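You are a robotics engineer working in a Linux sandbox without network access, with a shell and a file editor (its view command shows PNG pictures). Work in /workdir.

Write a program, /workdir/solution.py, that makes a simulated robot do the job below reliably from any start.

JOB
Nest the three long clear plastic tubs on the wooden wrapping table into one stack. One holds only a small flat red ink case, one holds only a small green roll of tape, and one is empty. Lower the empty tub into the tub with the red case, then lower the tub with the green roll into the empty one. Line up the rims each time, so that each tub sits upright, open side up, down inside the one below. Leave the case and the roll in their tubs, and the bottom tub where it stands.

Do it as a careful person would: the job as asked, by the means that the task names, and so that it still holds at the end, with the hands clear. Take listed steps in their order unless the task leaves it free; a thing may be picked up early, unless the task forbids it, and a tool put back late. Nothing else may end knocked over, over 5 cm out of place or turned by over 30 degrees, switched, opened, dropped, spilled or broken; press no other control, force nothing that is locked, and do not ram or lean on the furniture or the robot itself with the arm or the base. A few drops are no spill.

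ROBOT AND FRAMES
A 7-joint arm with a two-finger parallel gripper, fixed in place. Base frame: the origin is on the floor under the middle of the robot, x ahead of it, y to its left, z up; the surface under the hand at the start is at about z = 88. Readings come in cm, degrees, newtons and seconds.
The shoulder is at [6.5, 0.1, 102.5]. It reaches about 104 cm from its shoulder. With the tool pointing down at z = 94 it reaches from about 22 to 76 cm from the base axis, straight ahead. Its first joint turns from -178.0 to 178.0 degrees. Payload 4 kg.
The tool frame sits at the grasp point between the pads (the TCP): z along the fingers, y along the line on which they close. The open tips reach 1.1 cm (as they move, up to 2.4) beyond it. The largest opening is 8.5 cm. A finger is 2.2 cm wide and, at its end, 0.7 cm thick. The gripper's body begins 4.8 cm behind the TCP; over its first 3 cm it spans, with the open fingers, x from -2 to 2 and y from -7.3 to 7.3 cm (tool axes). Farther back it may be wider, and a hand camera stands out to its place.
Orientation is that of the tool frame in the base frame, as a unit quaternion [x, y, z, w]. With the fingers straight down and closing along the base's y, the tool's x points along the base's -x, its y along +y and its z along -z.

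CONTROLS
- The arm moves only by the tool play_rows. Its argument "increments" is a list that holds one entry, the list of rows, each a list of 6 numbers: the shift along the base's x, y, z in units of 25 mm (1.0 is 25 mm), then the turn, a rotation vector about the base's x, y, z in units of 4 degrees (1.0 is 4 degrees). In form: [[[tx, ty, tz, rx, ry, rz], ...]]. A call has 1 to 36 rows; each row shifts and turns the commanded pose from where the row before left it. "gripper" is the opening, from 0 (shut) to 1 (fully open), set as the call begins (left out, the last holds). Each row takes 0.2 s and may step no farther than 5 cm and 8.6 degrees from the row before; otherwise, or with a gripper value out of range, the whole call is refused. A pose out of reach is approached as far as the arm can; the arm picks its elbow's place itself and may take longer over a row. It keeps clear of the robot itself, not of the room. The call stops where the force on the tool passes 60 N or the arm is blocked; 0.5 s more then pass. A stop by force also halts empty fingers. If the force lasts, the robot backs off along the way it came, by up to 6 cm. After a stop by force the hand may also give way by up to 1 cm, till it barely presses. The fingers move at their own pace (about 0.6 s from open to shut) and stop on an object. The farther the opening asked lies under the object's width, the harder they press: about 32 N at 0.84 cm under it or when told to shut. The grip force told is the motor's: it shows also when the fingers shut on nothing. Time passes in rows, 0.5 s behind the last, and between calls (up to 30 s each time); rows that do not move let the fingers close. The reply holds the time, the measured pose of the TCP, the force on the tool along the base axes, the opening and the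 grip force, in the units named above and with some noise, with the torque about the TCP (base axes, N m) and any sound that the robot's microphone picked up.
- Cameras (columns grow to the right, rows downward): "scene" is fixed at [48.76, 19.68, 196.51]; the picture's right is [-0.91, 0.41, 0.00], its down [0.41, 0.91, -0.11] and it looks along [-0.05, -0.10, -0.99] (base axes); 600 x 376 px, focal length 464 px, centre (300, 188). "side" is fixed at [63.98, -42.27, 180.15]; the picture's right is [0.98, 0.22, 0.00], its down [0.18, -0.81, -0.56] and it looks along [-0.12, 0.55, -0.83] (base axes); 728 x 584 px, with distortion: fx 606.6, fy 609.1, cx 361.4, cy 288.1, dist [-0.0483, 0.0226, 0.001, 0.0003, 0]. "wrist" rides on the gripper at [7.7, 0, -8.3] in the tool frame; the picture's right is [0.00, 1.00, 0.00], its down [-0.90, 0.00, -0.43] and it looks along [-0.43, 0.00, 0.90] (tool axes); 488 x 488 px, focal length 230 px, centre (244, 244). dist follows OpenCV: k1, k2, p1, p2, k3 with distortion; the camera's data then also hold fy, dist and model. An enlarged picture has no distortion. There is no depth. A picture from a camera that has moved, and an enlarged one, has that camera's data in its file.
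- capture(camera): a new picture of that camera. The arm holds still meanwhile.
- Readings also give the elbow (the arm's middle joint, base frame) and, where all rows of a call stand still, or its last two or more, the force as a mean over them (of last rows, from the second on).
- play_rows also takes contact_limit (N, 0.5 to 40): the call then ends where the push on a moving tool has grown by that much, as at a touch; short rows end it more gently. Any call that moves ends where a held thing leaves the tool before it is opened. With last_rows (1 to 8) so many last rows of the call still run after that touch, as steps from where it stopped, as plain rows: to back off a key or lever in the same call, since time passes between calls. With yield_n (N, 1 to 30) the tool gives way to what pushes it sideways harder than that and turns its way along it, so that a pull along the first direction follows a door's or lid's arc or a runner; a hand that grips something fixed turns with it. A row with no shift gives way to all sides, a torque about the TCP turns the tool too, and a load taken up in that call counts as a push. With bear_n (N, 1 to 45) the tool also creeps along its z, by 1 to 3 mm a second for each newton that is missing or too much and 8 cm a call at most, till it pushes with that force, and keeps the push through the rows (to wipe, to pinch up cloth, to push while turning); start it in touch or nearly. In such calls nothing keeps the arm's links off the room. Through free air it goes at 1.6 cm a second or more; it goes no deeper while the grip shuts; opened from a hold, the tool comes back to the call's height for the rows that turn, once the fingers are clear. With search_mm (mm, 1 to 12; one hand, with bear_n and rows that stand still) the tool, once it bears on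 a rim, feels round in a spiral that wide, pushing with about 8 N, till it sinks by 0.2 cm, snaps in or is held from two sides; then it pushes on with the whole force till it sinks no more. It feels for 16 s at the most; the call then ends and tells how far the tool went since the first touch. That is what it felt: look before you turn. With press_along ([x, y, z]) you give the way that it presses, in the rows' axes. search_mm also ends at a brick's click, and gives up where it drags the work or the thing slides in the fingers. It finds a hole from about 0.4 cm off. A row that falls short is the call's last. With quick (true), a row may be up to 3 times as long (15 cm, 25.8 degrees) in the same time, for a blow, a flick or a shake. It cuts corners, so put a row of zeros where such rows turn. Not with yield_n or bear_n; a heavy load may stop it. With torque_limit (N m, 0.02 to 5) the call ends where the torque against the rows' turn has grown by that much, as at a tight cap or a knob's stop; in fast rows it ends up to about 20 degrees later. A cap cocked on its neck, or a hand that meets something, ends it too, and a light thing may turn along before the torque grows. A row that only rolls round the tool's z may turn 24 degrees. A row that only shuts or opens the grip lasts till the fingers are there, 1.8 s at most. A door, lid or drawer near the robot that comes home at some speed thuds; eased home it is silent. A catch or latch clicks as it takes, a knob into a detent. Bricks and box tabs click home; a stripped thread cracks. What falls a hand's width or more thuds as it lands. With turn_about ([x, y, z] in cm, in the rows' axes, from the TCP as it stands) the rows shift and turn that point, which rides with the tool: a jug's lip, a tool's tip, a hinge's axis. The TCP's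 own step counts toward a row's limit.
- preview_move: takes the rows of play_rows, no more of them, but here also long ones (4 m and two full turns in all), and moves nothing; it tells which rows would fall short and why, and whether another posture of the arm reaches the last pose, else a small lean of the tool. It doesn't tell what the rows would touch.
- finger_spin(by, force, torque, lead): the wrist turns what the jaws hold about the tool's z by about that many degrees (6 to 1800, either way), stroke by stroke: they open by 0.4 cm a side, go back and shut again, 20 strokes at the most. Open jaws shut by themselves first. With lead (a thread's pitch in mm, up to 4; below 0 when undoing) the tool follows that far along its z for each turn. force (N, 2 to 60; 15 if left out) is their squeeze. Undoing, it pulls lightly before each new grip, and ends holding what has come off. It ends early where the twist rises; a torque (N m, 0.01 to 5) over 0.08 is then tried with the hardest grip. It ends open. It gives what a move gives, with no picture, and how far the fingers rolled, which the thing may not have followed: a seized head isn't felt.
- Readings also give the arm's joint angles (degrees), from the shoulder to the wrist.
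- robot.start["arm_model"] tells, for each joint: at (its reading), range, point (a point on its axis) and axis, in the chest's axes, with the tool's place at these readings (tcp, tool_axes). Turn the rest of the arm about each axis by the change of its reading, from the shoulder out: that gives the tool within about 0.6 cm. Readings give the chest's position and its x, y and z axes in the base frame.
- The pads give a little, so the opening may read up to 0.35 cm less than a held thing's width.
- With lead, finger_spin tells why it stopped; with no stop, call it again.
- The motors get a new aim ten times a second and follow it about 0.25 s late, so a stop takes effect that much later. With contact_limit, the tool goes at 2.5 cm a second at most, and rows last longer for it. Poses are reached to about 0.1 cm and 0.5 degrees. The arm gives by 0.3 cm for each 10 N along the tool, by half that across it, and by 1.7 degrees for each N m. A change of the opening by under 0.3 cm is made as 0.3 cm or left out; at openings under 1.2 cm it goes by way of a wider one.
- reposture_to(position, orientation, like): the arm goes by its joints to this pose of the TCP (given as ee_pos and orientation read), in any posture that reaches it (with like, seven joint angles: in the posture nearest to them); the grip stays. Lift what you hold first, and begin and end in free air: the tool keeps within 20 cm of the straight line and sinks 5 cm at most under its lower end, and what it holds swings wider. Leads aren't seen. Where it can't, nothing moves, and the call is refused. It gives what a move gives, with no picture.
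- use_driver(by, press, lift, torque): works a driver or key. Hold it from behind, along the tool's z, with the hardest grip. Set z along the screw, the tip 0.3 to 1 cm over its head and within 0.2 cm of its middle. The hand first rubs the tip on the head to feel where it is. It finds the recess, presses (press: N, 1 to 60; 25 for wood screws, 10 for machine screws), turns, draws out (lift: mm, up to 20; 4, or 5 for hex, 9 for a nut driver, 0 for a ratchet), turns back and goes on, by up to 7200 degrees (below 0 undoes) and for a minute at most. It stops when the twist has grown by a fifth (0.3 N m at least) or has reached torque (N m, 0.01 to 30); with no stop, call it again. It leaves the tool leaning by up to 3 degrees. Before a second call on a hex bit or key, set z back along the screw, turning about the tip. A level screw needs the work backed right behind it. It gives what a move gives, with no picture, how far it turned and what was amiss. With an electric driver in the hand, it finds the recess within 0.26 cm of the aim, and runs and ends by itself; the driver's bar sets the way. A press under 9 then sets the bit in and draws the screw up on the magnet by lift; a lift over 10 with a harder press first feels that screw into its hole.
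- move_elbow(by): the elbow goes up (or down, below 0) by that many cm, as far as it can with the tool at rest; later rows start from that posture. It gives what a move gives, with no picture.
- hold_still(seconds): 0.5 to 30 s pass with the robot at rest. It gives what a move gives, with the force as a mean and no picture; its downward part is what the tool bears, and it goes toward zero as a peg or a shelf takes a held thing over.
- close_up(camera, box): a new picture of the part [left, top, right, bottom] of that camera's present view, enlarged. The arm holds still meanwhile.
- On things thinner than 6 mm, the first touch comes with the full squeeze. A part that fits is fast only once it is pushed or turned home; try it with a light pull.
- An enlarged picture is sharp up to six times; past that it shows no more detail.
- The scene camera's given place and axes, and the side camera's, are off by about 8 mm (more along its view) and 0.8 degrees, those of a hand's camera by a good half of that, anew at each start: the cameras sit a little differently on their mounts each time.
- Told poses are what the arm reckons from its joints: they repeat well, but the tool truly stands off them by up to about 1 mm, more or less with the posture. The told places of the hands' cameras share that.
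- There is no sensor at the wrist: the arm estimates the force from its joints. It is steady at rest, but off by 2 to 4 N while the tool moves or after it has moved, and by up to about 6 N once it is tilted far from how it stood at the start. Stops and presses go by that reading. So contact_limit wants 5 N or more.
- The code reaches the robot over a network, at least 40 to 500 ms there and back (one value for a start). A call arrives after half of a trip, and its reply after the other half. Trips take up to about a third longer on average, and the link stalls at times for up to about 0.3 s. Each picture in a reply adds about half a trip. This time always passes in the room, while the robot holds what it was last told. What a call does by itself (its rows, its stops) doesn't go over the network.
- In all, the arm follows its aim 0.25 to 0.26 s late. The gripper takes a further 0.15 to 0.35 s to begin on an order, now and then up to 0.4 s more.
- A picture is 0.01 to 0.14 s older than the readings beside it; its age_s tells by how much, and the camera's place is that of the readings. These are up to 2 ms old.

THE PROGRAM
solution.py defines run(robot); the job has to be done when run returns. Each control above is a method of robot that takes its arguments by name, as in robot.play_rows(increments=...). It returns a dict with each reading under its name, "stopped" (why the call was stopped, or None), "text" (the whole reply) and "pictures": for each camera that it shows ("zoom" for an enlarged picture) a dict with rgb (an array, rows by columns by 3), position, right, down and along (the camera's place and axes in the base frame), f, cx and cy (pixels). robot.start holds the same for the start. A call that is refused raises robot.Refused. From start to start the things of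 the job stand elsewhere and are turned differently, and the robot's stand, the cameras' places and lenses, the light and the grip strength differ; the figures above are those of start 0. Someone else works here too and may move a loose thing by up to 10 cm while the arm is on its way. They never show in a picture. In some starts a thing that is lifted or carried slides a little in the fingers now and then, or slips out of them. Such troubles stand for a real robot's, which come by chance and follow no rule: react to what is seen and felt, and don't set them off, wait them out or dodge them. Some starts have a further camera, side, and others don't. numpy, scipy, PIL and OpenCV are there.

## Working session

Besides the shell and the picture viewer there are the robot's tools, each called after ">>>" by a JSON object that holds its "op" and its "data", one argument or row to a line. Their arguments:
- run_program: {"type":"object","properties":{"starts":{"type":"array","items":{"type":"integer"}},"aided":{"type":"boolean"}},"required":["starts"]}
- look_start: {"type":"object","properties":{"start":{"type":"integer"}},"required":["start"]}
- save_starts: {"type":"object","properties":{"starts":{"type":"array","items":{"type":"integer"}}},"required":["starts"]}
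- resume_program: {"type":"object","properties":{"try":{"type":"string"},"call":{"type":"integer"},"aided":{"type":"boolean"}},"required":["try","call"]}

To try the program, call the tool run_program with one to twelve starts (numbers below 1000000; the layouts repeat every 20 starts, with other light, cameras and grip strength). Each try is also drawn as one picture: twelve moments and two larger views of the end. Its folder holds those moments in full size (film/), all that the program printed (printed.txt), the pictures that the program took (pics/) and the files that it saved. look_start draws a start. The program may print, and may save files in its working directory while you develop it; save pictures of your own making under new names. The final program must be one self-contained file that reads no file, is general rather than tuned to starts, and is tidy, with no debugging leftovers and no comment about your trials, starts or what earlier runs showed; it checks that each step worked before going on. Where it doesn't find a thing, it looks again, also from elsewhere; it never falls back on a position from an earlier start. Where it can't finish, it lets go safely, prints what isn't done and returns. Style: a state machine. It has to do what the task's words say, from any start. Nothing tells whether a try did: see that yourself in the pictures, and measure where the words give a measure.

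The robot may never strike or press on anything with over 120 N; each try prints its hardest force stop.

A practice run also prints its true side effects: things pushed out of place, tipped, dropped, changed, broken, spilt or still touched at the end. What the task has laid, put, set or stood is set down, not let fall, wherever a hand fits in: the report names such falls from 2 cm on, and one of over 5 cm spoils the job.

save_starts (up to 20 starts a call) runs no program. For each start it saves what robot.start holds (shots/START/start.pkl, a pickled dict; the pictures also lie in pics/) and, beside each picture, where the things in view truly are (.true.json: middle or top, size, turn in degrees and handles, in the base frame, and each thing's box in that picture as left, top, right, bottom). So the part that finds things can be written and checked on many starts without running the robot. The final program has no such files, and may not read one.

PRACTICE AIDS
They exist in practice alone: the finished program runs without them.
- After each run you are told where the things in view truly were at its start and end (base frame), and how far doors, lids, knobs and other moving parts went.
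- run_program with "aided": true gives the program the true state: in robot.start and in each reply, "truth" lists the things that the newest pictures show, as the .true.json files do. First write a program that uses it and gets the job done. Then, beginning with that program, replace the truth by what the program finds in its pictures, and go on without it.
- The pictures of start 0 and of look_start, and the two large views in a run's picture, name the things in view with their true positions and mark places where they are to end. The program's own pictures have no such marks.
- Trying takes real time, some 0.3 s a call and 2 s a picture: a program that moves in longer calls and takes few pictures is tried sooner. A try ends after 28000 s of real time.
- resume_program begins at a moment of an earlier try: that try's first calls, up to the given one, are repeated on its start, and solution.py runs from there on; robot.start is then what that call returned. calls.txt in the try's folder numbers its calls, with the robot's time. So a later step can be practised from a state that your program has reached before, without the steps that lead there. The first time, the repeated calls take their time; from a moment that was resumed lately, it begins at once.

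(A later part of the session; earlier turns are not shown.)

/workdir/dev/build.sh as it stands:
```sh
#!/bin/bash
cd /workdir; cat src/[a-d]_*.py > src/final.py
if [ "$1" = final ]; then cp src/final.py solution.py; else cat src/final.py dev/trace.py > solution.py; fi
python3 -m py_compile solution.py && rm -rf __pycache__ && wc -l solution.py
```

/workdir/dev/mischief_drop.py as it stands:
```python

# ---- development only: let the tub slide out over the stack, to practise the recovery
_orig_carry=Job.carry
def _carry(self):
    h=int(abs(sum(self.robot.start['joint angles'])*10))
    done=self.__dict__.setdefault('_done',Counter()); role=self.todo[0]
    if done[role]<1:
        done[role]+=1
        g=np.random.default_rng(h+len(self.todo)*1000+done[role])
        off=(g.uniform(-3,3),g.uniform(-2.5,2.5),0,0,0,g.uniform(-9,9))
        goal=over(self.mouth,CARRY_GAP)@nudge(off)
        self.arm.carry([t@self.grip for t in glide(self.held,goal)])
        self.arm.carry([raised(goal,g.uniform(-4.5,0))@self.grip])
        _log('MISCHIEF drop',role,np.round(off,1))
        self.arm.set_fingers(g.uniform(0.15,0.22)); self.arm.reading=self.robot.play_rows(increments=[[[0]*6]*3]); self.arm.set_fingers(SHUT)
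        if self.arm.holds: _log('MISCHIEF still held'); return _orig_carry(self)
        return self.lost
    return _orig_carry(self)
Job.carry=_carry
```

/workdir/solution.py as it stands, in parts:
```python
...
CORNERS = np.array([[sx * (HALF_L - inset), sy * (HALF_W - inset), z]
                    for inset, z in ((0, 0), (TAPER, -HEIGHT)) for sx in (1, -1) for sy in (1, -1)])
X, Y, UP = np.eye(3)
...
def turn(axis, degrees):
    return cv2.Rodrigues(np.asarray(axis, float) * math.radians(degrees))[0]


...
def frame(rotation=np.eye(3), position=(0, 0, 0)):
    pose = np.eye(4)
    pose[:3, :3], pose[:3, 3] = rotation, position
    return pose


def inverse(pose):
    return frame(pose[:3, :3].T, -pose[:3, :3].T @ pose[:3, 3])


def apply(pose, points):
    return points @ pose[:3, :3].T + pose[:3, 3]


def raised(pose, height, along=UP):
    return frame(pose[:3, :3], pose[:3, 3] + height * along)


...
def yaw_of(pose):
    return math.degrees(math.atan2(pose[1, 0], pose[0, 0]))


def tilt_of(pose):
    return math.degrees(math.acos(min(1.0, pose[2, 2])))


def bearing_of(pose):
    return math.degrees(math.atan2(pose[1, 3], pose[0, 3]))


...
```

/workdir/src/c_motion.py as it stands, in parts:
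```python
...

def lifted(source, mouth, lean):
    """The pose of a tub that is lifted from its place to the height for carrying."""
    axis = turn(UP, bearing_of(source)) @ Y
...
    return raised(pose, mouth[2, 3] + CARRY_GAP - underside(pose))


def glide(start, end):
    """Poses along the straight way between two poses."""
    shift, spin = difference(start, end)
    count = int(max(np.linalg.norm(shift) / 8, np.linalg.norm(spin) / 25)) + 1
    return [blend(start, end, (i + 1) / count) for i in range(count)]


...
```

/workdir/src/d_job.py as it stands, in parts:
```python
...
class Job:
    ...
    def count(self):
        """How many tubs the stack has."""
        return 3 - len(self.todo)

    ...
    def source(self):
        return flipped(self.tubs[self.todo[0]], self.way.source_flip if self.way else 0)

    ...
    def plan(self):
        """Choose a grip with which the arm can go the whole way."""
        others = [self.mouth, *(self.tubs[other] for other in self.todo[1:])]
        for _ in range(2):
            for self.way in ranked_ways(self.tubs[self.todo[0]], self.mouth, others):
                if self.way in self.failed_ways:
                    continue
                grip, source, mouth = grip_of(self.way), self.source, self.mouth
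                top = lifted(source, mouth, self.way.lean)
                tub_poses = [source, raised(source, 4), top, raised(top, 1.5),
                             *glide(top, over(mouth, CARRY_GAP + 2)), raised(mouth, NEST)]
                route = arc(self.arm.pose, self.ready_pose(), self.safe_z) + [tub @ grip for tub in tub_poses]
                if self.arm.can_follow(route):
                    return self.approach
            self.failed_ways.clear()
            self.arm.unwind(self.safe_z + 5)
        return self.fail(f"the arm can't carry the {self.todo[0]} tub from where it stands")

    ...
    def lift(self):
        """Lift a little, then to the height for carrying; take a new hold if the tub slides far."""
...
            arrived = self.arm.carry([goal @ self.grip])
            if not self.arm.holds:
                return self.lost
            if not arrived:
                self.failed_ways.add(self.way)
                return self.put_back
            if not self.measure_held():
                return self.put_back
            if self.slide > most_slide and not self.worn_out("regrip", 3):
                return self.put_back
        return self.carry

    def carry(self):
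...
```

>>> {"op": "run_program", "data": {
  "starts": [0,3,11,15,18],
  "aided": true
}}

```text
start 0: the program ran to its end; ended at 229 s after 193 calls; force stops 0; side effects: none; picture: runs/018_start0/film.png
truly, at the start (base frame, cm): felt tote middle [66.3, -10.5, 94.5], turned 159.0 degrees; scrap tote top [44.8, 13.6, 88.5], turned 56.0 degrees; lace tote middle [32.5, 32.5, 94.5], turned -135.0 degrees; felt tote top [66.3, -10.5, 88.5], turned 159.0 degrees; scrap tote middle [44.8, 13.6, 94.5], turned 56.0 degrees; ink case middle [44.8, 13.6, 89.4], turned 56.0 degrees; paper tape roll middle [32.5, 32.5, 89.3], turned -135.0 degrees
truly, at the end (base frame, cm): felt tote middle [43.9, 13.1, 99.9], turned -123.0 degrees; scrap tote top [43.9, 13.1, 88.5], turned 57.0 degrees; lace tote middle [43.9, 13.1, 105.4], turned -123.0 degrees; felt tote top [43.9, 13.1, 93.9], turned -123.0 degrees; paper tape roll middle [37.5, 2.8, 100.1], turned -122.0 degrees; scrap tote middle [43.9, 13.1, 94.5], turned 57.0 degrees; ink case middle [44.0, 12.5, 89.4], turned 56.0 degrees; fuse packet middle [68.5, 43.9, 118.2], turned 36.0 degrees; washers drawer middle [70.3, 45.7, 123.3], slid to 0.0 (shut 0.0, open 10.5)
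truly, parts that move: ear wires drawer slides from 0 (shut) to 105 (open) mm: 0 at the start, 0 to 0 on the way, 0 at the end; wood beads drawer slides from 0 (shut) to 105 (open) mm: 0 at the start, 0 to 0 on the way, 0 at the end; wire drawer slides from 0 (shut) to 105 (open) mm: -0 at the start, -0 to -0 on the way, -0 at the end; hand vacuum power button slides from 0 (shut) to 2 (open) mm: -0 at the start, -0 to -0 on the way, -0 at the end; hinges drawer slides from 0 (shut) to 105 (open) mm: -0 at the start, -0 to -0 on the way, -0 at the end; felt pads drawer slides from 0 (shut) to 105 (open) mm: 0 at the start, 0 to 0 on the way, 0 at the end; bulbs drawer slides from 0 (shut) to 105 (open) mm: 0 at the start, 0 to 0 on the way, 0 at the end; anchors drawer slides from 0 (shut) to 105 (open) mm: -0 at the start, -0 to -0 on the way, -0 at the end
The three tubs are nested.

start 3: the program ran to its end; ended at 252 s after 193 calls; force stops 0; side effects: felt tote tipped; scrap tote was pushed out of place; picture: runs/018_start3/film.png
truly, at the start (base frame, cm): felt tote middle [69.6, -7.4, 94.5], turned -173.0 degrees; scrap tote top [46.7, 18.4, 88.5], turned -135.0 degrees; lace tote middle [32.0, 35.6, 94.5], turned 52.0 degrees; felt tote top [69.6, -7.4, 88.5], turned -173.0 degrees; scrap tote middle [46.7, 18.4, 94.5], turned -135.0 degrees; ink case middle [46.7, 18.4, 89.4], turned -135.0 degrees; hand vacuum power button middle [86.7, 10.2, 103.2], slid to -0.0 (shut 0.0, open 0.2); paper tape roll middle [32.0, 35.6, 89.3], turned 52.0 degrees
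truly, at the end (base frame, cm): felt tote middle [52.9, 5.2, 96.0], turned -128.0 degrees; scrap tote top [34.7, 25.2, 88.5], turned -133.0 degrees; lace tote middle [25.7, 41.3, 94.5], turned 46.0 degrees; felt tote top [48.2, 8.9, 95.5], turned -128.0 degrees; scrap tote middle [34.7, 25.2, 94.5], turned -133.0 degrees; ink case middle [37.5, 21.6, 89.4], turned -133.0 degrees; screw packet middle [59.9, 52.5, 122.8], turned -18.0 degrees; fuses drawer middle [66.8, 49.2, 118.7], slid to 0.0 (shut 0.0, open 10.5); washers drawer middle [66.8, 49.2, 123.3], slid to 0.0 (shut 0.0, open 10.5); screw eyes drawer middle [66.8, 49.2, 114.1], slid to 0.0 (shut 0.0, open 10.5); clip packet middle [59.9, 52.5, 109.0], turned 117.0 degrees; ribbon reel middle [62.1, 42.8, 146.4], turned -50.0 degrees; staples drawer middle [66.8, 49.2, 109.5], slid to 0.0 (shut 0.0, open 10.5); key rings drawer middle [61.7, 54.3, 118.7], slid to 0.0 (shut 0.0, open 10.5); screws drawer middle [61.7, 54.3, 123.3], slid to -0.0 (shut 0.0, open 10.5); knobs drawer middle [61.7, 54.3, 114.1], slid to 0.0 (shut 0.0, open 10.5)
truly, parts that move: hand vacuum power button slides from 0 (shut) to 2 (open) mm: -0 at the start, -0 to -0 on the way, -0 at the end; screw eyes drawer slides from 0 (shut) to 105 (open) mm: 0 at the start, 0 to 0 on the way, 0 at the end; fuses drawer slides from 0 (shut) to 105 (open) mm: 0 at the start, 0 to 0 on the way, 0 at the end; staples drawer slides from 0 (shut) to 105 (open) mm: 0 at the start, 0 to 0 on the way, 0 at the end; washers drawer slides from 0 (shut) to 105 (open) mm: 0 at the start, 0 to 0 on the way, 0 at the end; spare keys drawer slides from 0 (shut) to 105 (open) mm: 0 at the start, 0 to 0 on the way, 0 at the end; knobs drawer slides from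 0 (shut) to 105 (open) mm: 0 at the start, 0 to 0 on the way, 0 at the end; key rings drawer slides from 0 (shut) to 105 (open) mm: 0 at the start, 0 to 0 on the way, 0 at the end
Not nested: the empty and the green tub, as the stack wasn't found again.

start 11: the program ran to its end; ended at 246 s after 238 calls; force stops 0; side effects: none; picture: runs/018_start11/film.png
truly, at the start (base frame, cm): felt tote middle [69.6, 1.0, 94.5], turned 125.0 degrees; scrap tote top [48.6, 21.9, 88.5], turned -129.0 degrees; lace tote middle [29.0, 43.1, 94.5], turned -135.0 degrees; felt tote top [69.6, 1.0, 88.5], turned 125.0 degrees; scrap tote middle [48.6, 21.9, 94.5], turned -129.0 degrees; ink case middle [48.6, 21.9, 89.4], turned -129.0 degrees
truly, at the end (base frame, cm): felt tote middle [48.3, 21.6, 99.9], turned -129.0 degrees; scrap tote top [48.3, 21.6, 88.5], turned -129.0 degrees; lace tote middle [48.3, 21.6, 105.3], turned -129.0 degrees; felt tote top [48.3, 21.6, 93.8], turned -129.0 degrees; paper tape roll middle [44.7, 24.6, 100.1], turned -126.0 degrees; scrap tote middle [48.3, 21.6, 94.5], turned -129.0 degrees; ink case middle [48.4, 21.6, 89.4], turned -129.0 degrees; ribbon reel middle [62.1, 49.9, 146.4], turned -50.0 degrees; ribbon reel middle [76.0, 36.2, 146.4], turned -44.0 degrees; ribbon reel middle [70.8, 43.8, 147.0], turned -48.0 degrees; washers drawer middle [66.8, 56.3, 123.3], slid to 0.0 (shut 0.0, open 10.5); fuses drawer middle [66.8, 56.3, 118.7], slid to 0.0 (shut 0.0, open 10.5); wood beads drawer middle [82.0, 41.0, 123.3], slid to 0.0 (shut 0.0, open 10.5); ear wires drawer middle [82.0, 41.0, 118.7], slid to 0.0 (shut 0.0, open 10.5)
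truly, parts that move: hand vacuum power button slides from 0 (shut) to 2 (open) mm: -0 at the start, -0 to -0 on the way, -0 at the end; wire drawer slides from 0 (shut) to 105 (open) mm: -0 at the start, -0 to -0 on the way, -0 at the end; ear wires drawer slides from 0 (shut) to 105 (open) mm: 0 at the start, 0 to 0 on the way, 0 at the end; screw eyes drawer slides from 0 (shut) to 105 (open) mm: 0 at the start, 0 to 0 on the way, 0 at the end; fuses drawer slides from 0 (shut) to 105 (open) mm: 0 at the start, 0 to 0 on the way, 0 at the end; pom poms drawer slides from 0 (shut) to 105 (open) mm: 0 at the start, 0 to 0 on the way, 0 at the end; staples drawer slides from 0 (shut) to 105 (open) mm: 0 at the start, 0 to 0 on the way, 0 at the end; wood beads drawer slides from 0 (shut) to 105 (open) mm: 0 at the start, 0 to 0 on the way, 0 at the end
The three tubs are nested.

start 15: the program ran to its end; ended at 201 s after 164 calls; force stops 0; side effects: none; picture: runs/018_start15/film.png
truly, at the start (base frame, cm): felt tote middle [71.3, -5.7, 94.5], turned -150.0 degrees; scrap tote top [46.5, 18.7, 88.5], turned -123.0 degrees; lace tote middle [32.5, 39.6, 94.5], turned -135.0 degrees; felt tote top [71.3, -5.7, 88.5], turned -150.0 degrees; scrap tote middle [46.5, 18.7, 94.5], turned -123.0 degrees; ink case middle [46.5, 18.7, 89.4], turned -123.0 degrees
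truly, at the end (base frame, cm): felt tote middle [43.9, 15.0, 99.9], turned -123.0 degrees; scrap tote top [43.9, 15.0, 88.5], turned -123.0 degrees; lace tote middle [43.9, 15.0, 105.4], turned -123.0 degrees; felt tote top [43.9, 15.0, 93.9], turned -123.0 degrees; paper tape roll middle [36.9, 5.0, 100.1], turned -127.0 degrees; scrap tote middle [43.9, 15.0, 94.5], turned -123.0 degrees; ink case middle [43.9, 15.1, 89.4], turned -123.0 degrees; ribbon reel middle [65.7, 46.4, 146.4], turned -50.0 degrees
truly, parts that move: screw eyes drawer slides from 0 (shut) to 105 (open) mm: 0 at the start, 0 to 0 on the way, 0 at the end; fuses drawer slides from 0 (shut) to 105 (open) mm: 0 at the start, 0 to 0 on the way, 0 at the end; staples drawer slides from 0 (shut) to 105 (open) mm: 0 at the start, 0 to 0 on the way, 0 at the end; washers drawer slides from 0 (shut) to 105 (open) mm: 0 at the start, 0 to 0 on the way, 0 at the end; spare keys drawer slides from 0 (shut) to 105 (open) mm: 0 at the start, 0 to 0 on the way, 0 at the end; knobs drawer slides from 0 (shut) to 105 (open) mm: 0 at the start, 0 to 0 on the way, 0 at the end; key rings drawer slides from 0 (shut) to 105 (open) mm: 0 at the start, 0 to 0 on the way, 0 at the end; bulbs drawer slides from 0 (shut) to 105 (open) mm: 0 at the start, 0 to 0 on the way, 0 at the end
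The three tubs are nested.

start 18: the program ran to its end; ended at 188 s after 165 calls; force stops 0; side effects: none; picture: runs/018_start18/film.png
truly, at the start (base frame, cm): felt tote middle [70.2, -8.0, 94.5], turned -52.0 degrees; scrap tote top [47.4, 18.6, 88.5], turned 69.0 degrees; lace tote middle [32.5, 39.6, 94.5], turned -135.0 degrees; felt tote top [70.2, -8.0, 88.5], turned -52.0 degrees; scrap tote middle [47.4, 18.6, 94.5], turned 69.0 degrees; ink case middle [47.4, 18.6, 89.4], turned 69.0 degrees; paper tape roll middle [32.5, 39.6, 89.3], turned -135.0 degrees
truly, at the end (base frame, cm): felt tote middle [47.1, 18.4, 99.9], turned 70.0 degrees; scrap tote top [47.1, 18.4, 88.5], turned 70.0 degrees; lace tote middle [47.2, 18.3, 105.4], turned -110.0 degrees; felt tote top [47.1, 18.4, 93.9], turned 70.0 degrees; paper tape roll middle [38.4, 8.5, 100.2], turned 23.0 degrees; scrap tote middle [47.1, 18.4, 94.5], turned 70.0 degrees; ink case middle [47.1, 18.4, 89.4], turned 69.0 degrees; ribbon reel middle [65.7, 46.4, 146.4], turned -50.0 degrees
truly, parts that move: hand vacuum power button slides from 0 (shut) to 2 (open) mm: -0 at the start, -0 to -0 on the way, -0 at the end; screw eyes drawer slides from 0 (shut) to 105 (open) mm: 0 at the start, 0 to 0 on the way, 0 at the end; fuses drawer slides from 0 (shut) to 105 (open) mm: 0 at the start, 0 to 0 on the way, 0 at the end; staples drawer slides from 0 (shut) to 105 (open) mm: 0 at the start, 0 to 0 on the way, 0 at the end; washers drawer slides from 0 (shut) to 105 (open) mm: 0 at the start, 0 to 0 on the way, 0 at the end; hinges drawer slides from 0 (shut) to 105 (open) mm: -0 at the start, -0 to -0 on the way, -0 at the end; felt pads drawer slides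 from 0 (shut) to 105 (open) mm: 0 at the start, 0 to 0 on the way, 0 at the end; bulbs drawer slides from 0 (shut) to 105 (open) mm: 0 at the start, 0 to 0 on the way, 0 at the end
The three tubs are nested.
```

```bash
cd /workdir && python3 dev/summ.py 018 | cut -c1-200; for s in 3 15; do echo == $s; awk '/STATE find_askew/{c++} c>=1' runs/018_start$s/log.txt | awk '/STATE grasp/{c++} c>=1' | grep -E "STATE|locate|truth|play" | sed 's/\[[-0-9, ]*\] */ /3' | cut -c1-200 | head -17; done
```

```text
018_start0 229s Sv Ca f a g l LOST f v ASKEW a g l c A A e s r v f a g l LOST f v ASKEW a g l c A A e s r v | -0.3,0.1,0 -0.3,0.1,-1 | slide -0.1 0.1 -0.1 -0.1 | dz 5.4 10.9 red moved 1.0 []  
018_start3 252s Sv Ca f a g l LOST f v ASKEW a g l c A A A PB FS |  | slide 0.4 | dz 1.5 0.0 red moved 13.8 ['empty', 'green'] the stack wasn't found again 
018_start11 246s Sv Ca f a g l LOST f a g l LOST f v ASKEW a g l c A A e s r v f a g l c A A e WD A LOST f v ASKEW a g l c A A e s r v | 0.1,-0.0,0 0.1,0.1,0 0.3,-0.1,0 | slide 0.0 -0.1 -0.0 3.5 0.1 |
018_start15 201s Sv Ca f a g l c A A e s r v f a g l LOST f v ASKEW a g l c A A A e s r v | 0.1,-0.0,0 0.0,0.0,0 | slide 3.0 -0.0 -0.1 | dz 5.4 10.9 red moved 4.5 []  
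018_start18 188s Sv Ca f a g l c A A e s r v f a g l LOST f v ASKEW a g l c A A e s r v | -0.2,0.0,0 -0.2,-0.1,0 | slide 2.2 0.0 -0.0 | dz 5.4 10.9 red moved 0.4 []  
== 3
STATE grasp 
   152 play 207.5 [50.3, 14.9, 112.11] F [0.7, -0.5, 1.5] w 0.41 [-21, -3, -45, 108, 16, 37, 19]  
        truth {'empty': ([47.1, 18.0, 103.9], -134.0, 33)}
STATE lift 
   153 play 209.1 [50.15, 14.89, 116.12] F [0.9, -0.1, -5.2] w 0.41 [-21, -5, -42, 102, 9, 44, 27]  
        truth {'empty': ([47.0, 18.0, 107.9], -134.0, 33), 'red': ([44.7, 20.1, 96.5], -134.0, 19)}
        truth {'empty': ([47.0, 18.0, 108.0], -134.0, 33), 'red': ([44.7, 20.2, 96.6], -134.0, 19)}
        truth {'red': ([44.7, 20.1, 96.6], -134.0, 19)}
        truth {'red': ([44.7, 20.2, 96.6], -134.0, 19)}
      locate_held 3 [ 44.4  20.3 113.5] 46.2 485 0.61 [0.54, 0.52, 0.72] [-0.  -0.   0.   0.7 -0.3  0.1] empty err [ 0.14  0.04 -0.02] -0.2 tilt 32.5/33
   157 play 212.4 [50.29, 14.98, 124.61] F [0.3, -0.7, -3.5] w 0.41 [-19, -5, -41, 86, 9, 60, 28]  
        truth {'empty': ([47.1, 18.1, 116.4], -134.0, 33), 'green': ([31.2, 36.1, 94.5], 48.0, 0), 'red': ([41.3, 23.3, 103.0], -135.0, 48)}
        truth {'empty': ([47.0, 18.1, 116.6], -134.0, 33), 'green': ([31.1, 36.2, 94.5], 48.0, 0), 'red': ([42.4, 21.8, 97.5], -134.0, 66)}
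        truth {'empty': ([47.0, 18.0, 116.6], -134.0, 33)}
      locate_held 3 [ 44.5  20.4 122.1] 45.6 551 0.69 [0.7, 0.61, 0.78] [-0.2 -0.1  0.2  0.4 -0.6 -0.1] empty err [ 0.08  0.08 -0.02] 0.4 tilt 32.8/33
STATE carry 
   161 play 216.5 [52.29, 12.68, 117.87] F [1.5, -1.9, -3.1] w 0.41 [-26, 10, -33, 81, -18, 71, 42]  
== 15
STATE grasp 
   132 play 167.6 [52.97, 14.46, 113.47] F [1.5, 1.0, 2.7] w 0.4 [7, 10, 18, 97, -52, 69, 87]  
        truth {'green': ([46.7, 19.8, 109.1], -121.0, 16)}
STATE lift 
   133 play 169.1 [52.98, 14.4, 117.57] F [1.5, -0.9, -4.8] w 0.4 [6, 9, 19, 91, -51, 74, 82]  
        truth {'empty': ([45.8, 17.9, 101.9], -122.0, 8), 'green': ([46.7, 19.8, 113.3], -121.0, 17), 'red': ([45.4, 17.3, 96.5], -122.0, 8), 'roll': ([41.2, 11.3, 104.7], -126.0, 17)}
        truth {'green': ([46.7, 19.8, 113.2], -121.0, 17), 'red': ([45.5, 17.2, 96.5], -122.0, 8), 'roll': ([41.2, 11.3, 104.7], -125.0, 17)}
        truth {'empty': ([45.8, 17.8, 101.9], -122.0, 8), 'green': ([46.7, 19.8, 113.3], -121.0, 17), 'red': ([45.4, 17.2, 96.5], -122.0, 8), 'roll': ([41.1, 11.2, 104.8], -125.0, 17)}
        truth {'green': ([46.7, 19.8, 113.2], -121.0, 17), 'roll': ([41.1, 11.2, 104.7], -125.0, 17)}
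      locate_held 3 [ 45.9  18.2 119.5] 58.8 451 0.57 [0.4, 0.54, 0.63] [0.2 0.  0.1 0.2 0.1 0.1] green err [-0.11  0.13 -0.08] 0.2 tilt 16.6/17
   137 play 172.6 [52.79, 14.37, 126.96] F [0.7, -0.3, -1.0] w 0.4 [6, 9, 19, 73, -48, 87, 68]  
        truth {'empty': ([43.9, 15.2, 99.9], -123.0, 0), 'green': ([46.4, 19.7, 122.8], -122.0, 16), 'red': ([43.9, 15.2, 94.5], -123.0, 0), 'roll': ([40.6, 11.2, 114.5], -126.0, 16)}
        truth {'roll': ([40.7, 11.1, 114.5], -126.0, 16)}
        truth {'green': ([46.5, 19.7, 122.8], -121.0, 16), 'roll': ([40.8, 11.2, 114.4], -126.0, 16)}
      locate_held 3 [ 45.7  18.3 129.1] 58.5 473 0.6 [0.49, 0.56, 0.65] [ 0.2 -0.   0.1 -0.1 -0.7 -0. ] green err [-0.17  0.06  0.01] 0.5 tilt 16.1/16
STATE carry 
   141 play 175.6 [53.1, 14.2, 123.36] F [1.7, -0.3, -0.4] w 0.4 [12, 14, 18, 64, -33, 92, 57]  
```

```bash
cd /workdir && grep -B16 -A8 "STATE withdraw" runs/018_start11/log.txt | sed 's/\[[-0-9, ]*\] */ /3' | cut -c1-190 | grep -v "truth {'roll"
```

```text
MISCHIEF still held
STATE carry 
   156 play 173.9 [54.86, 16.46, 123.58] F [-0.7, 2.1, -2.7] w 0.43 [13, 14, 13, 64, -29, 86, 47]  
        truth {'green': ([48.8, 22.0, 115.2], -130.0, 3), 'roll': ([48.9, 21.9, 110.0], -130.0, 3)}
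STATE align 
      locate_held 3 [ 48.7  22.  121.7] 49.9 570 0.65 [0.48, 0.53, 0.85] [ 0.2  0.2 -3.5 -2.3 -0.1 -1.2] green err [ 0.04  0.19 -0.02] 0.1 tilt 2.7/3
      locate 1 [ 48.5  21.6 101. ] 51.0 116 0.87   red err [ 0.13  0.17 -0.  ] 0.0 tilt 0.0/0
   160 play 175.8 [54.98, 16.09, 122.51] F [-0.2, 0.9, -1.8] w 0.43 [11, 16, 13, 63, -31, 88, 49]  
        truth {'green': ([48.5, 21.7, 114.5], -129.0, 1), 'roll': ([48.5, 21.7, 109.3], -129.0, 1)}
STATE align 
      locate_held 3 [ 48.6  21.4 121.1] 51.3 342 0.4 [0.24, 0.33, 0.53] [ 0.2  0.1 -3.5 -1.3 -0.5 -0.8] green err [ 0.09  0.19 -0.09] -0.3 tilt 0.9/1
      locate 1 [ 48.5  21.6 101. ] 51.0 116 0.87   red err [ 0.14  0.17 -0.  ] 0.0 tilt 0.0/0
STATE enter 
   164 play 178.9 [54.77, 16.21, 118.46] F [-0.6, 0.0, -1.8] w 0.43 [12, 14, 12, 72, -30, 80, 52]  
        truth {'green': ([48.4, 21.8, 110.3], -129.0, 1), 'roll': ([48.4, 21.7, 105.1], -129.0, 1)}
      locate_held None
STATE withdraw 
   168 play 181.4 [54.73, 16.25, 125.01] F [0.4, 0.0, -0.7] w 0.0 [11, 16, 12, 58, -30, 92, 46] stopped in row 4: the held thing left the tool; the commanded pose is now the measured one 
        truth {'empty': ([48.4, 21.7, 99.9], -129.0, 0), 'green': ([48.2, 21.9, 109.1], -129.0, 30), 'red': ([48.4, 21.7, 94.5], -129.0, 0), 'roll': ([47.1, 22.8, 102.2], -126.0, 30)}
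STATE align 
STATE lost 
   169 play 182.6 [54.74, 16.26, 125.01] F [0.2, -0.3, -0.3] w 2.59 [11, 16, 12, 58, -30, 92, 46]  
   170 play 184.3 [54.75, 16.21, 132.92] F [1.1, 1.4, -1.9] w 2.59 [8, 23, 12, 32, -34, 109, 37]  
   171 play 185.7 [54.76, 16.24, 132.97] F [1.4, -1.1, -0.6] w 8.51 [8, 23, 12, 32, -34, 109, 37]  
```

```bash
cd /workdir && python3 - <<'E'
def sub(s,a,b):
    assert s.count(a)==1,(s.count(a),a); return s.replace(a,b)
p='src/c_motion.py'; s=open(p).read()
s=sub(s,'''def lifted(source, mouth, lean):
    """The pose of a tub that is lifted from its place to the height for carrying."""
    axis = turn(UP, bearing_of(source)) @ Y
    pose = frame(turn(axis, -lean) @ source[:3, :3], source[:3, 3])
''','''def righted(tub, share=1.0):
    """The pose of a tub that is turned upright, or part of the way, about the top of its floor."""
    floor = apply(tub, CORNERS[4:])
    pivot = frame(position=floor[floor[:, 2].argmax()])
    axis = np.cross(tub[:3, 2], UP)
    return pivot @ frame(turn(axis / (np.linalg.norm(axis) + 1e-9), share * tilt_of(tub))) @ inverse(pivot) @ tub


def lifted(source, mouth, lean):
    """The pose of a tub that is lifted from its place to the height for carrying."""
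    axis = turn(UP, bearing_of(source)) @ Y
    pose = frame(turn(axis, -lean) @ turn(UP, yaw_of(source)), righted(source)[:3, 3])
''')
s=sub(s,'''def glide(''','''def lift_off(source):
    """The poses of a tub as it is set straight, so that it doesn't jam, and lifted a little."""
    return [righted(source, 0.5), righted(source), raised(righted(source), 4)]


def glide(''')
open(p,'w').write(s)
p='src/d_job.py'; s=open(p).read()
s=sub(s,"[source, raised(source, 4), top,","[source, *lift_off(source), top,")
s=sub(s,'''        for goal, most_slide in ((raised(self.source, 4), 1.2), (lifted(self.source, self.mouth, self.way.lean), 1.8)):
            arrived = self.arm.carry([goal @ self.grip])
''','''        top = lifted(self.source, self.mouth, self.way.lean)
        for route, most_slide in ((lift_off(self.source), 1.2), ([top], 1.8)):
            arrived = self.arm.carry([tub @ self.grip for tub in route])
''')
open(p,'w').write(s)
E
sed -i 's/self.arm.set_fingers(g.uniform(0.15,0.22))/self.arm.set_fingers(g.uniform(0.2,0.24))/' dev/mischief_drop.py; dev/build.sh && cat dev/mischief_drop.py >> solution.py
```

```text
1104 solution.py
```

>>> {"op": "run_program", "data": {
  "starts": [3,15,9,16,17],
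  "aided": true
}}

```text
start 3: the program ran to its end; ended at 252 s after 193 calls; force stops 0; side effects: ink case x tipped; scrap tote tipped; scrap tote was pushed out of place; ink case x was pushed out of place; felt tote was dropped, not set down; picture: runs/019_start3/film.png
truly, at the start (base frame, cm): felt tote middle [69.6, -7.4, 94.5], turned -173.0 degrees; scrap tote top [46.7, 18.4, 88.5], turned -135.0 degrees; lace tote middle [32.0, 35.6, 94.5], turned 52.0 degrees; felt tote top [69.6, -7.4, 88.5], turned -173.0 degrees; scrap tote middle [46.7, 18.4, 94.5], turned -135.0 degrees; ink case middle [46.7, 18.4, 89.4], turned -135.0 degrees; hand vacuum power button middle [86.7, 10.2, 103.2], slid to -0.0 (shut 0.0, open 0.2); paper tape roll middle [32.0, 35.6, 89.3], turned 52.0 degrees
truly, at the end (base frame, cm): felt tote middle [50.0, 15.2, 94.8], turned -149.0 degrees; scrap tote top [36.6, 24.4, 95.5], turned -128.0 degrees; lace tote middle [27.0, 39.9, 94.5], turned 49.0 degrees; felt tote top [49.9, 15.3, 88.8], turned -149.0 degrees; scrap tote middle [41.4, 20.7, 96.0], turned -128.0 degrees; ink case middle [38.1, 23.9, 91.1], turned -130.0 degrees; screw packet middle [59.9, 52.5, 122.8], turned -18.0 degrees; washers drawer middle [66.8, 49.2, 123.3], slid to 0.0 (shut 0.0, open 10.5); fuses drawer middle [66.8, 49.2, 118.7], slid to 0.0 (shut 0.0, open 10.5); screw eyes drawer middle [66.8, 49.2, 114.1], slid to 0.0 (shut 0.0, open 10.5); clip packet middle [59.9, 52.5, 109.0], turned 117.0 degrees; ribbon reel middle [62.1, 42.8, 146.4], turned -50.0 degrees; staples drawer middle [66.8, 49.2, 109.5], slid to 0.0 (shut 0.0, open 10.5); screws drawer middle [61.7, 54.3, 123.3], slid to -0.0 (shut 0.0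, open 10.5); key rings drawer middle [61.7, 54.3, 118.7], slid to 0.0 (shut 0.0, open 10.5); knobs drawer middle [61.7, 54.3, 114.1], slid to 0.0 (shut 0.0, open 10.5)
truly, parts that move: hand vacuum power button slides from 0 (shut) to 2 (open) mm: -0 at the start, -0 to -0 on the way, -0 at the end; screw eyes drawer slides from 0 (shut) to 105 (open) mm: 0 at the start, 0 to 0 on the way, 0 at the end; fuses drawer slides from 0 (shut) to 105 (open) mm: 0 at the start, 0 to 0 on the way, 0 at the end; staples drawer slides from 0 (shut) to 105 (open) mm: 0 at the start, 0 to 0 on the way, 0 at the end; washers drawer slides from 0 (shut) to 105 (open) mm: 0 at the start, 0 to 0 on the way, 0 at the end; spare keys drawer slides from 0 (shut) to 105 (open) mm: 0 at the start, 0 to 0 on the way, 0 at the end; knobs drawer slides from 0 (shut) to 105 (open) mm: 0 at the start, 0 to 0 on the way, 0 at the end; key rings drawer slides from 0 (shut) to 105 (open) mm: 0 at the start, 0 to 0 on the way, 0 at the end
Not nested: the empty and the green tub, as the stack wasn't found again.

start 15: the program ran to its end; ended at 203 s after 164 calls; force stops 0; side effects: scrap tote was pushed out of place; picture: runs/019_start15/film.png
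truly, at the start (base frame, cm): felt tote middle [71.3, -5.7, 94.5], turned -150.0 degrees; scrap tote top [46.5, 18.7, 88.5], turned -123.0 degrees; lace tote middle [32.5, 39.6, 94.5], turned -135.0 degrees; felt tote top [71.3, -5.7, 88.5], turned -150.0 degrees; scrap tote middle [46.5, 18.7, 94.5], turned -123.0 degrees; ink case middle [46.5, 18.7, 89.4], turned -123.0 degrees
truly, at the end (base frame, cm): felt tote middle [41.4, 10.9, 99.9], turned -119.0 degrees; scrap tote top [41.4, 10.9, 88.5], turned -119.0 degrees; lace tote middle [41.5, 10.9, 105.3], turned -119.0 degrees; felt tote top [41.4, 10.9, 93.8], turned -119.0 degrees; paper tape roll middle [35.7, 0.2, 100.1], turned -121.0 degrees; scrap tote middle [41.4, 10.9, 94.5], turned -119.0 degrees; ink case middle [46.5, 20.2, 89.4], turned -119.0 degrees
truly, parts that move: screw eyes drawer slides from 0 (shut) to 105 (open) mm: 0 at the start, 0 to 0 on the way, 0 at the end; fuses drawer slides from 0 (shut) to 105 (open) mm: 0 at the start, 0 to 0 on the way, 0 at the end; staples drawer slides from 0 (shut) to 105 (open) mm: 0 at the start, 0 to 0 on the way, 0 at the end; washers drawer slides from 0 (shut) to 105 (open) mm: 0 at the start, 0 to 0 on the way, 0 at the end; spare keys drawer slides from 0 (shut) to 105 (open) mm: 0 at the start, 0 to 0 on the way, 0 at the end; knobs drawer slides from 0 (shut) to 105 (open) mm: 0 at the start, 0 to 0 on the way, 0 at the end; key rings drawer slides from 0 (shut) to 105 (open) mm: 0 at the start, 0 to 0 on the way, 0 at the end; bulbs drawer slides from 0 (shut) to 105 (open) mm: 0 at the start, 0 to 0 on the way, 0 at the end
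The three tubs are nested.

start 9: the program ran to its end; ended at 147 s after 133 calls; force stops 0; side effects: felt tote was dropped, not set down; picture: runs/019_start9/film.png
truly, at the start (base frame, cm): felt tote middle [68.7, -10.2, 94.5], turned 54.0 degrees; scrap tote top [46.7, 18.4, 88.5], turned -135.0 degrees; lace tote middle [31.0, 34.3, 94.5], turned -130.0 degrees; felt tote top [68.7, -10.2, 88.5], turned 54.0 degrees; scrap tote middle [46.7, 18.4, 94.5], turned -135.0 degrees; ink case middle [46.7, 18.4, 89.4], turned -135.0 degrees; fuse packet middle [65.0, 47.4, 118.2], turned 36.0 degrees; paper tape roll middle [31.0, 34.3, 89.3], turned -130.0 degrees; wire packet middle [80.3, 32.2, 113.6], turned 63.0 degrees; ear wire packet middle [80.3, 32.2, 118.2], turned 9.0 degrees; pom pom packet middle [80.3, 32.2, 109.0], turned 117.0 degrees; screw eyes drawer middle [66.8, 49.2, 114.1], slid to 0.0 (shut 0.0, open 10.5); fuses drawer middle [66.8, 49.2, 118.7], slid to 0.0 (shut 0.0, open 10.5); staples drawer middle [66.8, 49.2, 109.5], slid to 0.0 (shut 0.0, open 10.5); wooden bead middle [80.3, 32.2, 123.1], turned -45.0 degrees; heart packet middle [80.3, 32.2, 104.4], turned 171.0 degrees
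truly, at the end (base frame, cm): felt tote middle [46.3, 18.5, 103.7], turned 44.0 degrees; scrap tote top [46.5, 18.5, 88.5], turned -136.0 degrees; lace tote middle [31.0, 34.3, 94.5], turned -130.0 degrees; felt tote top [48.5, 16.3, 98.6], turned 44.0 degrees; scrap tote middle [46.5, 18.5, 94.5], turned -136.0 degrees; ink case middle [46.6, 18.5, 89.4], turned -135.0 degrees; ribbon reel middle [62.1, 42.8, 146.4], turned -50.0 degrees; fuse packet middle [65.0, 47.4, 118.2], turned 36.0 degrees; wooden bead middle [80.3, 32.2, 123.1], turned -45.0 degrees; ribbon reel middle [70.8, 36.7, 147.0], turned -48.0 degrees; ribbon reel middle [76.0, 29.1, 146.4], turned -44.0 degrees; ear wire packet middle [80.3, 32.2, 118.2], turned 9.0 degrees; washers drawer middle [66.8, 49.2, 123.3], slid to 0.0 (shut 0.0, open 10.5); fuses drawer middle [66.8, 49.2, 118.7], slid to 0.0 (shut 0.0, open 10.5); wire packet middle [80.3, 32.2, 113.6], turned 63.0 degrees; wood beads drawer middle [82.0, 33.9, 123.3], slid to 0.0 (shut 0.0, open 10.5)
truly, parts that move: screw eyes drawer slides from 0 (shut) to 105 (open) mm: 0 at the start, 0 to 0 on the way, 0 at the end; fuses drawer slides from 0 (shut) to 105 (open) mm: 0 at the start, 0 to 0 on the way, 0 at the end; staples drawer slides from 0 (shut) to 105 (open) mm: 0 at the start, 0 to 0 on the way, 0 at the end; washers drawer slides from 0 (shut) to 105 (open) mm: 0 at the start, 0 to 0 on the way, 0 at the end; ear wires drawer slides from 0 (shut) to 105 (open) mm: 0 at the start, 0 to 0 on the way, 0 at the end; hand vacuum power button slides from 0 (shut) to 2 (open) mm: -0 at the start, -0 to -0 on the way, -0 at the end; hinges drawer slides from 0 (shut) to 105 (open) mm: -0 at the start, -0 to -0 on the way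, -0 at the end; felt pads drawer slides from 0 (shut) to 105 (open) mm: 0 at the start, 0 to 0 on the way, 0 at the end
Not nested: the empty and the green tub, as the empty tub was found neither standing on the table nor in the stack.

start 16: the program ran to its end; ended at 213 s after 160 calls; force stops 0; side effects: none; picture: runs/019_start16/film.png
truly, at the start (base frame, cm): felt tote middle [74.2, -6.0, 94.5], turned -100.0 degrees; scrap tote top [50.2, 21.9, 88.5], turned -135.0 degrees; lace tote middle [32.5, 39.6, 94.5], turned -135.0 degrees; felt tote top [74.2, -6.0, 88.5], turned -100.0 degrees; scrap tote middle [50.2, 21.9, 94.5], turned -135.0 degrees; paper tape roll middle [32.5, 39.6, 89.3], turned -135.0 degrees; ink case middle [50.2, 21.9, 89.4], turned -135.0 degrees; glue stick middle [12.0, 46.0, 92.8], turned 135.0 degrees; key rings drawer middle [65.2, 57.8, 118.7], slid to 0.0 (shut 0.0, open 10.5); screws drawer middle [65.2, 57.8, 123.3], slid to -0.0 (shut 0.0, open 10.5); knobs drawer middle [65.2, 57.8, 114.1], slid to 0.0 (shut 0.0, open 10.5); felt pads drawer middle [60.1, 62.9, 118.7], slid to 0.0 (shut 0.0, open 10.5); cup hooks drawer middle [60.1, 62.9, 123.3], slid to 0.0 (shut 0.0, open 10.5); fuses drawer middle [70.3, 52.8, 118.7], slid to 0.0 (shut 0.0, open 10.5); hinges drawer middle [60.1, 62.9, 114.1], slid to -0.0 (shut 0.0, open 10.5); washers drawer middle [70.3, 52.8, 123.3], slid to 0.0 (shut 0.0, open 10.5)
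truly, at the end (base frame, cm): felt tote middle [50.1, 22.0, 99.9], turned -134.0 degrees; scrap tote top [50.1, 21.9, 88.5], turned -134.0 degrees; lace tote middle [50.0, 22.0, 105.3], turned -134.0 degrees; felt tote top [50.1, 21.9, 93.9], turned -134.0 degrees; paper tape roll middle [50.2, 21.8, 100.1], turned -134.0 degrees; scrap tote middle [50.1, 21.9, 94.5], turned -134.0 degrees; ink case middle [50.0, 22.0, 89.4], turned -134.0 degrees; ribbon reel middle [65.7, 46.4, 146.4], turned -50.0 degrees; ribbon reel middle [74.3, 40.2, 147.0], turned -48.0 degrees; washers drawer middle [70.3, 52.8, 123.3], slid to 0.0 (shut 0.0, open 10.5); ribbon reel middle [79.6, 32.7, 146.4], turned -44.0 degrees; wooden bead middle [83.8, 35.7, 123.1], turned -45.0 degrees; fuses drawer middle [70.3, 52.8, 118.7], slid to 0.0 (shut 0.0, open 10.5); ear wire packet middle [83.8, 35.7, 118.2], turned 9.0 degrees; screws drawer middle [65.2, 57.8, 123.3], slid to -0.0 (shut 0.0, open 10.5); screw eyes drawer middle [70.3, 52.8, 114.1], slid to 0.0 (shut 0.0, open 10.5)
truly, parts that move: key rings drawer slides from 0 (shut) to 105 (open) mm: 0 at the start, 0 to 0 on the way, 0 at the end; screws drawer slides from 0 (shut) to 105 (open) mm: -0 at the start, -0 to -0 on the way, -0 at the end; knobs drawer slides from 0 (shut) to 105 (open) mm: 0 at the start, 0 to 0 on the way, 0 at the end; felt pads drawer slides from 0 (shut) to 105 (open) mm: 0 at the start, 0 to 0 on the way, 0 at the end; cup hooks drawer slides from 0 (shut) to 105 (open) mm: 0 at the start, 0 to 0 on the way, 0 at the end; fuses drawer slides from 0 (shut) to 105 (open) mm: 0 at the start, 0 to 0 on the way, 0 at the end; hinges drawer slides from 0 (shut) to 105 (open) mm: -0 at the start, -0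 to -0 on the way, -0 at the end; washers drawer slides from 0 (shut) to 105 (open) mm: 0 at the start, 0 to 0 on the way, 0 at the end
The three tubs are nested.

start 17: the program ran to its end; ended at 253 s after 199 calls; force stops 0; side effects: none; picture: runs/019_start17/film.png
truly, at the start (base frame, cm): felt tote middle [74.1, -4.7, 94.5], turned 122.0 degrees; scrap tote top [51.2, 15.4, 88.5], turned -128.0 degrees; lace tote middle [36.1, 36.1, 94.5], turned -135.0 degrees; felt tote top [74.1, -4.7, 88.5], turned 122.0 degrees; scrap tote middle [51.2, 15.4, 94.5], turned -128.0 degrees; ink case middle [51.2, 15.4, 89.4], turned -128.0 degrees
truly, at the end (base frame, cm): felt tote middle [50.9, 15.5, 99.9], turned -126.0 degrees; scrap tote top [50.9, 15.5, 88.5], turned -126.0 degrees; lace tote middle [50.9, 15.5, 105.4], turned -126.0 degrees; felt tote top [50.9, 15.5, 93.9], turned -126.0 degrees; paper tape roll middle [51.0, 15.5, 100.2], turned -126.0 degrees; scrap tote middle [50.9, 15.5, 94.5], turned -126.0 degrees; ink case middle [51.0, 15.4, 89.4], turned -126.0 degrees; ribbon reel middle [69.2, 42.8, 146.4], turned -50.0 degrees; ribbon reel middle [77.9, 36.7, 147.0], turned -48.0 degrees
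truly, parts that move: screw eyes drawer slides from 0 (shut) to 105 (open) mm: 0 at the start, 0 to 0 on the way, 0 at the end; fuses drawer slides from 0 (shut) to 105 (open) mm: 0 at the start, 0 to 0 on the way, 0 at the end; staples drawer slides from 0 (shut) to 105 (open) mm: 0 at the start, 0 to 0 on the way, 0 at the end; washers drawer slides from 0 (shut) to 105 (open) mm: 0 at the start, 0 to 0 on the way, 0 at the end; spare keys drawer slides from 0 (shut) to 105 (open) mm: 0 at the start, 0 to 0 on the way, 0 at the end; knobs drawer slides from 0 (shut) to 105 (open) mm: 0 at the start, 0 to 0 on the way, 0 at the end; key rings drawer slides from 0 (shut) to 105 (open) mm: 0 at the start, 0 to 0 on the way, 0 at the end; clips drawer slides from 0 (shut) to 105 (open) mm: 0 at the start, 0 to 0 on the way, 0 at the end
The three tubs are nested.
```

```bash
cd /workdir && python3 dev/summ.py 019 | cut -c1-200; for s in 3 15 16 17; do echo == $s; awk '/STATE find_askew/{c++} c>=1' runs/019_start$s/log.txt | awk '/STATE grasp/{c++} c>=1' | grep -E "truth|play" | sed "s/\[[-0-9, ]*\] */ /3; s/, 'roll.*//" | cut -c1-170 | head -5; done; echo == 9;  awk '/STATE lost/{c++} c>=1' runs/019_start9/log.txt | grep -E "STATE|locate|confirm" | cut -c1-150 | head -12
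```

```text
019_start3 252s Sv Ca f a g l LOST f v ASKEW a g l c A A A PB FS |  | slide 0.2 | dz -1.2 -1.5 red moved 6.0 ['empty', 'green'] the stack wasn't found again 
019_start9 147s Sv Ca f a g l LOST f v ASKEW SEARCH v ASKEW SEARCH |  | slide -0.1 | dz 9.2 0.0 red moved 0.2 ['empty', 'green'] the empty tub was found neither standing on the table nor in the stack 
019_start15 203s Sv Ca f a g l c A A e s r v f a g l LOST f v ASKEW a g l c A A A e s r v | 0.1,-0.1,-1 0.2,0.1,1 | slide 2.7 -0.1 -0.1 | dz 5.4 10.8 red moved 9.3 []  
019_start16 213s Sv Ca f a g l LOST f v ASKEW a g l c A A e s r v f a g l c A A e s r v | 0.2,-0.1,0 0.1,0.1,0 | slide -0.2 -0.1 2.6 | dz 5.4 10.8 red moved 0.1 []  
019_start17 253s Sv Ca f a g l c A A e WD A A A A A A A A A PB FS f a g l c A A e s r v f a g l c A A e s r v | -0.6,-0.1,0 0.3,0.1,0 0.1,-0.0,0 | slide -0.0 1.8 | dz 5.4 10.9 red moved 0.3 []  
== 3
   152 play 206.3 [49.98, 15.16, 111.8] F [1.8, -1.4, 1.9] w 0.41 [-9, -3, -33, 108, 14, 38, 20]  
        truth {'red': ([46.6, 18.4, 94.5], -135.0, 0)}
   153 play 209.6 [54.04, 11.09, 117.09] F [2.2, -2.0, -6.9] w 0.43 [-19, 12, -21, 79, -21, 72, 47]  
        truth {'empty': ([48.2, 16.9, 112.6], -134.0, 1), 'green': ([31.3, 36.1, 94.5], 49.0, 0), 'red': ([43.1, 21.6, 104.0], -134.0, 44)}
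        truth {'empty': ([48.3, 16.9, 112.6], -134.0, 1), 'red': ([43.1, 21.7, 104.0], -134.0, 44)}
== 15
   132 play 171.1 [53.14, 14.57, 113.32] F [1.3, -0.1, 2.3] w 0.4 [9, 10, 21, 97, -53, 69, 87]  
        truth {'empty': ([46.4, 18.7, 99.9], -123.0, 0)}
   133 play 173.2 [54.61, 16.68, 121.85] F [1.5, -0.6, -8.2] w 0.4 [17, 16, 21, 64, -34, 89, 56]  
        truth {'empty': ([46.0, 17.7, 108.7], -124.0, 16), 'green': ([47.8, 21.2, 117.3], -122.0, 1), 'red': ([45.2, 16.5, 103.5], -124.0, 16)
        truth {'empty': ([46.0, 17.7, 108.8], -124.0, 16), 'green': ([47.8, 21.2, 117.4], -122.0, 1), 'red': ([45.2, 16.5, 103.6], -124.0, 16)
== 16
   87 play 126.5 [55.97, 19.72, 114.32] F [1.1, -1.6, -0.5] w 0.38 [11, 14, -19, 80, 16, 64, 23]  
        truth {'empty': ([50.9, 22.2, 107.0], -131.0, 27), 'red': ([50.2, 21.9, 94.5], -134.0, 0)}
   88 play 129.2 [57.97, 15.98, 122.09] F [-0.2, 0.4, -6.5] w 0.38 [-10, 20, -22, 59, -16, 83, 41]  
        truth {'empty': ([51.5, 20.9, 117.6], -128.0, 0), 'red': ([50.2, 22.0, 94.5], -134.0, 0)}
        truth {'empty': ([51.6, 20.9, 117.6], -128.0, 0)}
== 17
== 9
STATE lost 
STATE find_source 
STATE verify 
      locate 1 [ 46.4  18.4 101. ] 44.8 135 0.61   red err [0.15 0.02 0.  ] -0.8 tilt 0.0/0
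      confirm None
      locate None
STATE find_askew 
      locate 1 [ 46.4  18.4 101. ] 44.4 133 0.83   red err [0.17 0.03 0.  ] -0.4 tilt 0.0/0
      locate_askew None
STATE search 
STATE verify 
      locate 1 [ 46.4  18.4 101. ] 44.8 132 0.61   red err [0.11 0.03 0.  ] -0.8 tilt 0.0/0
```

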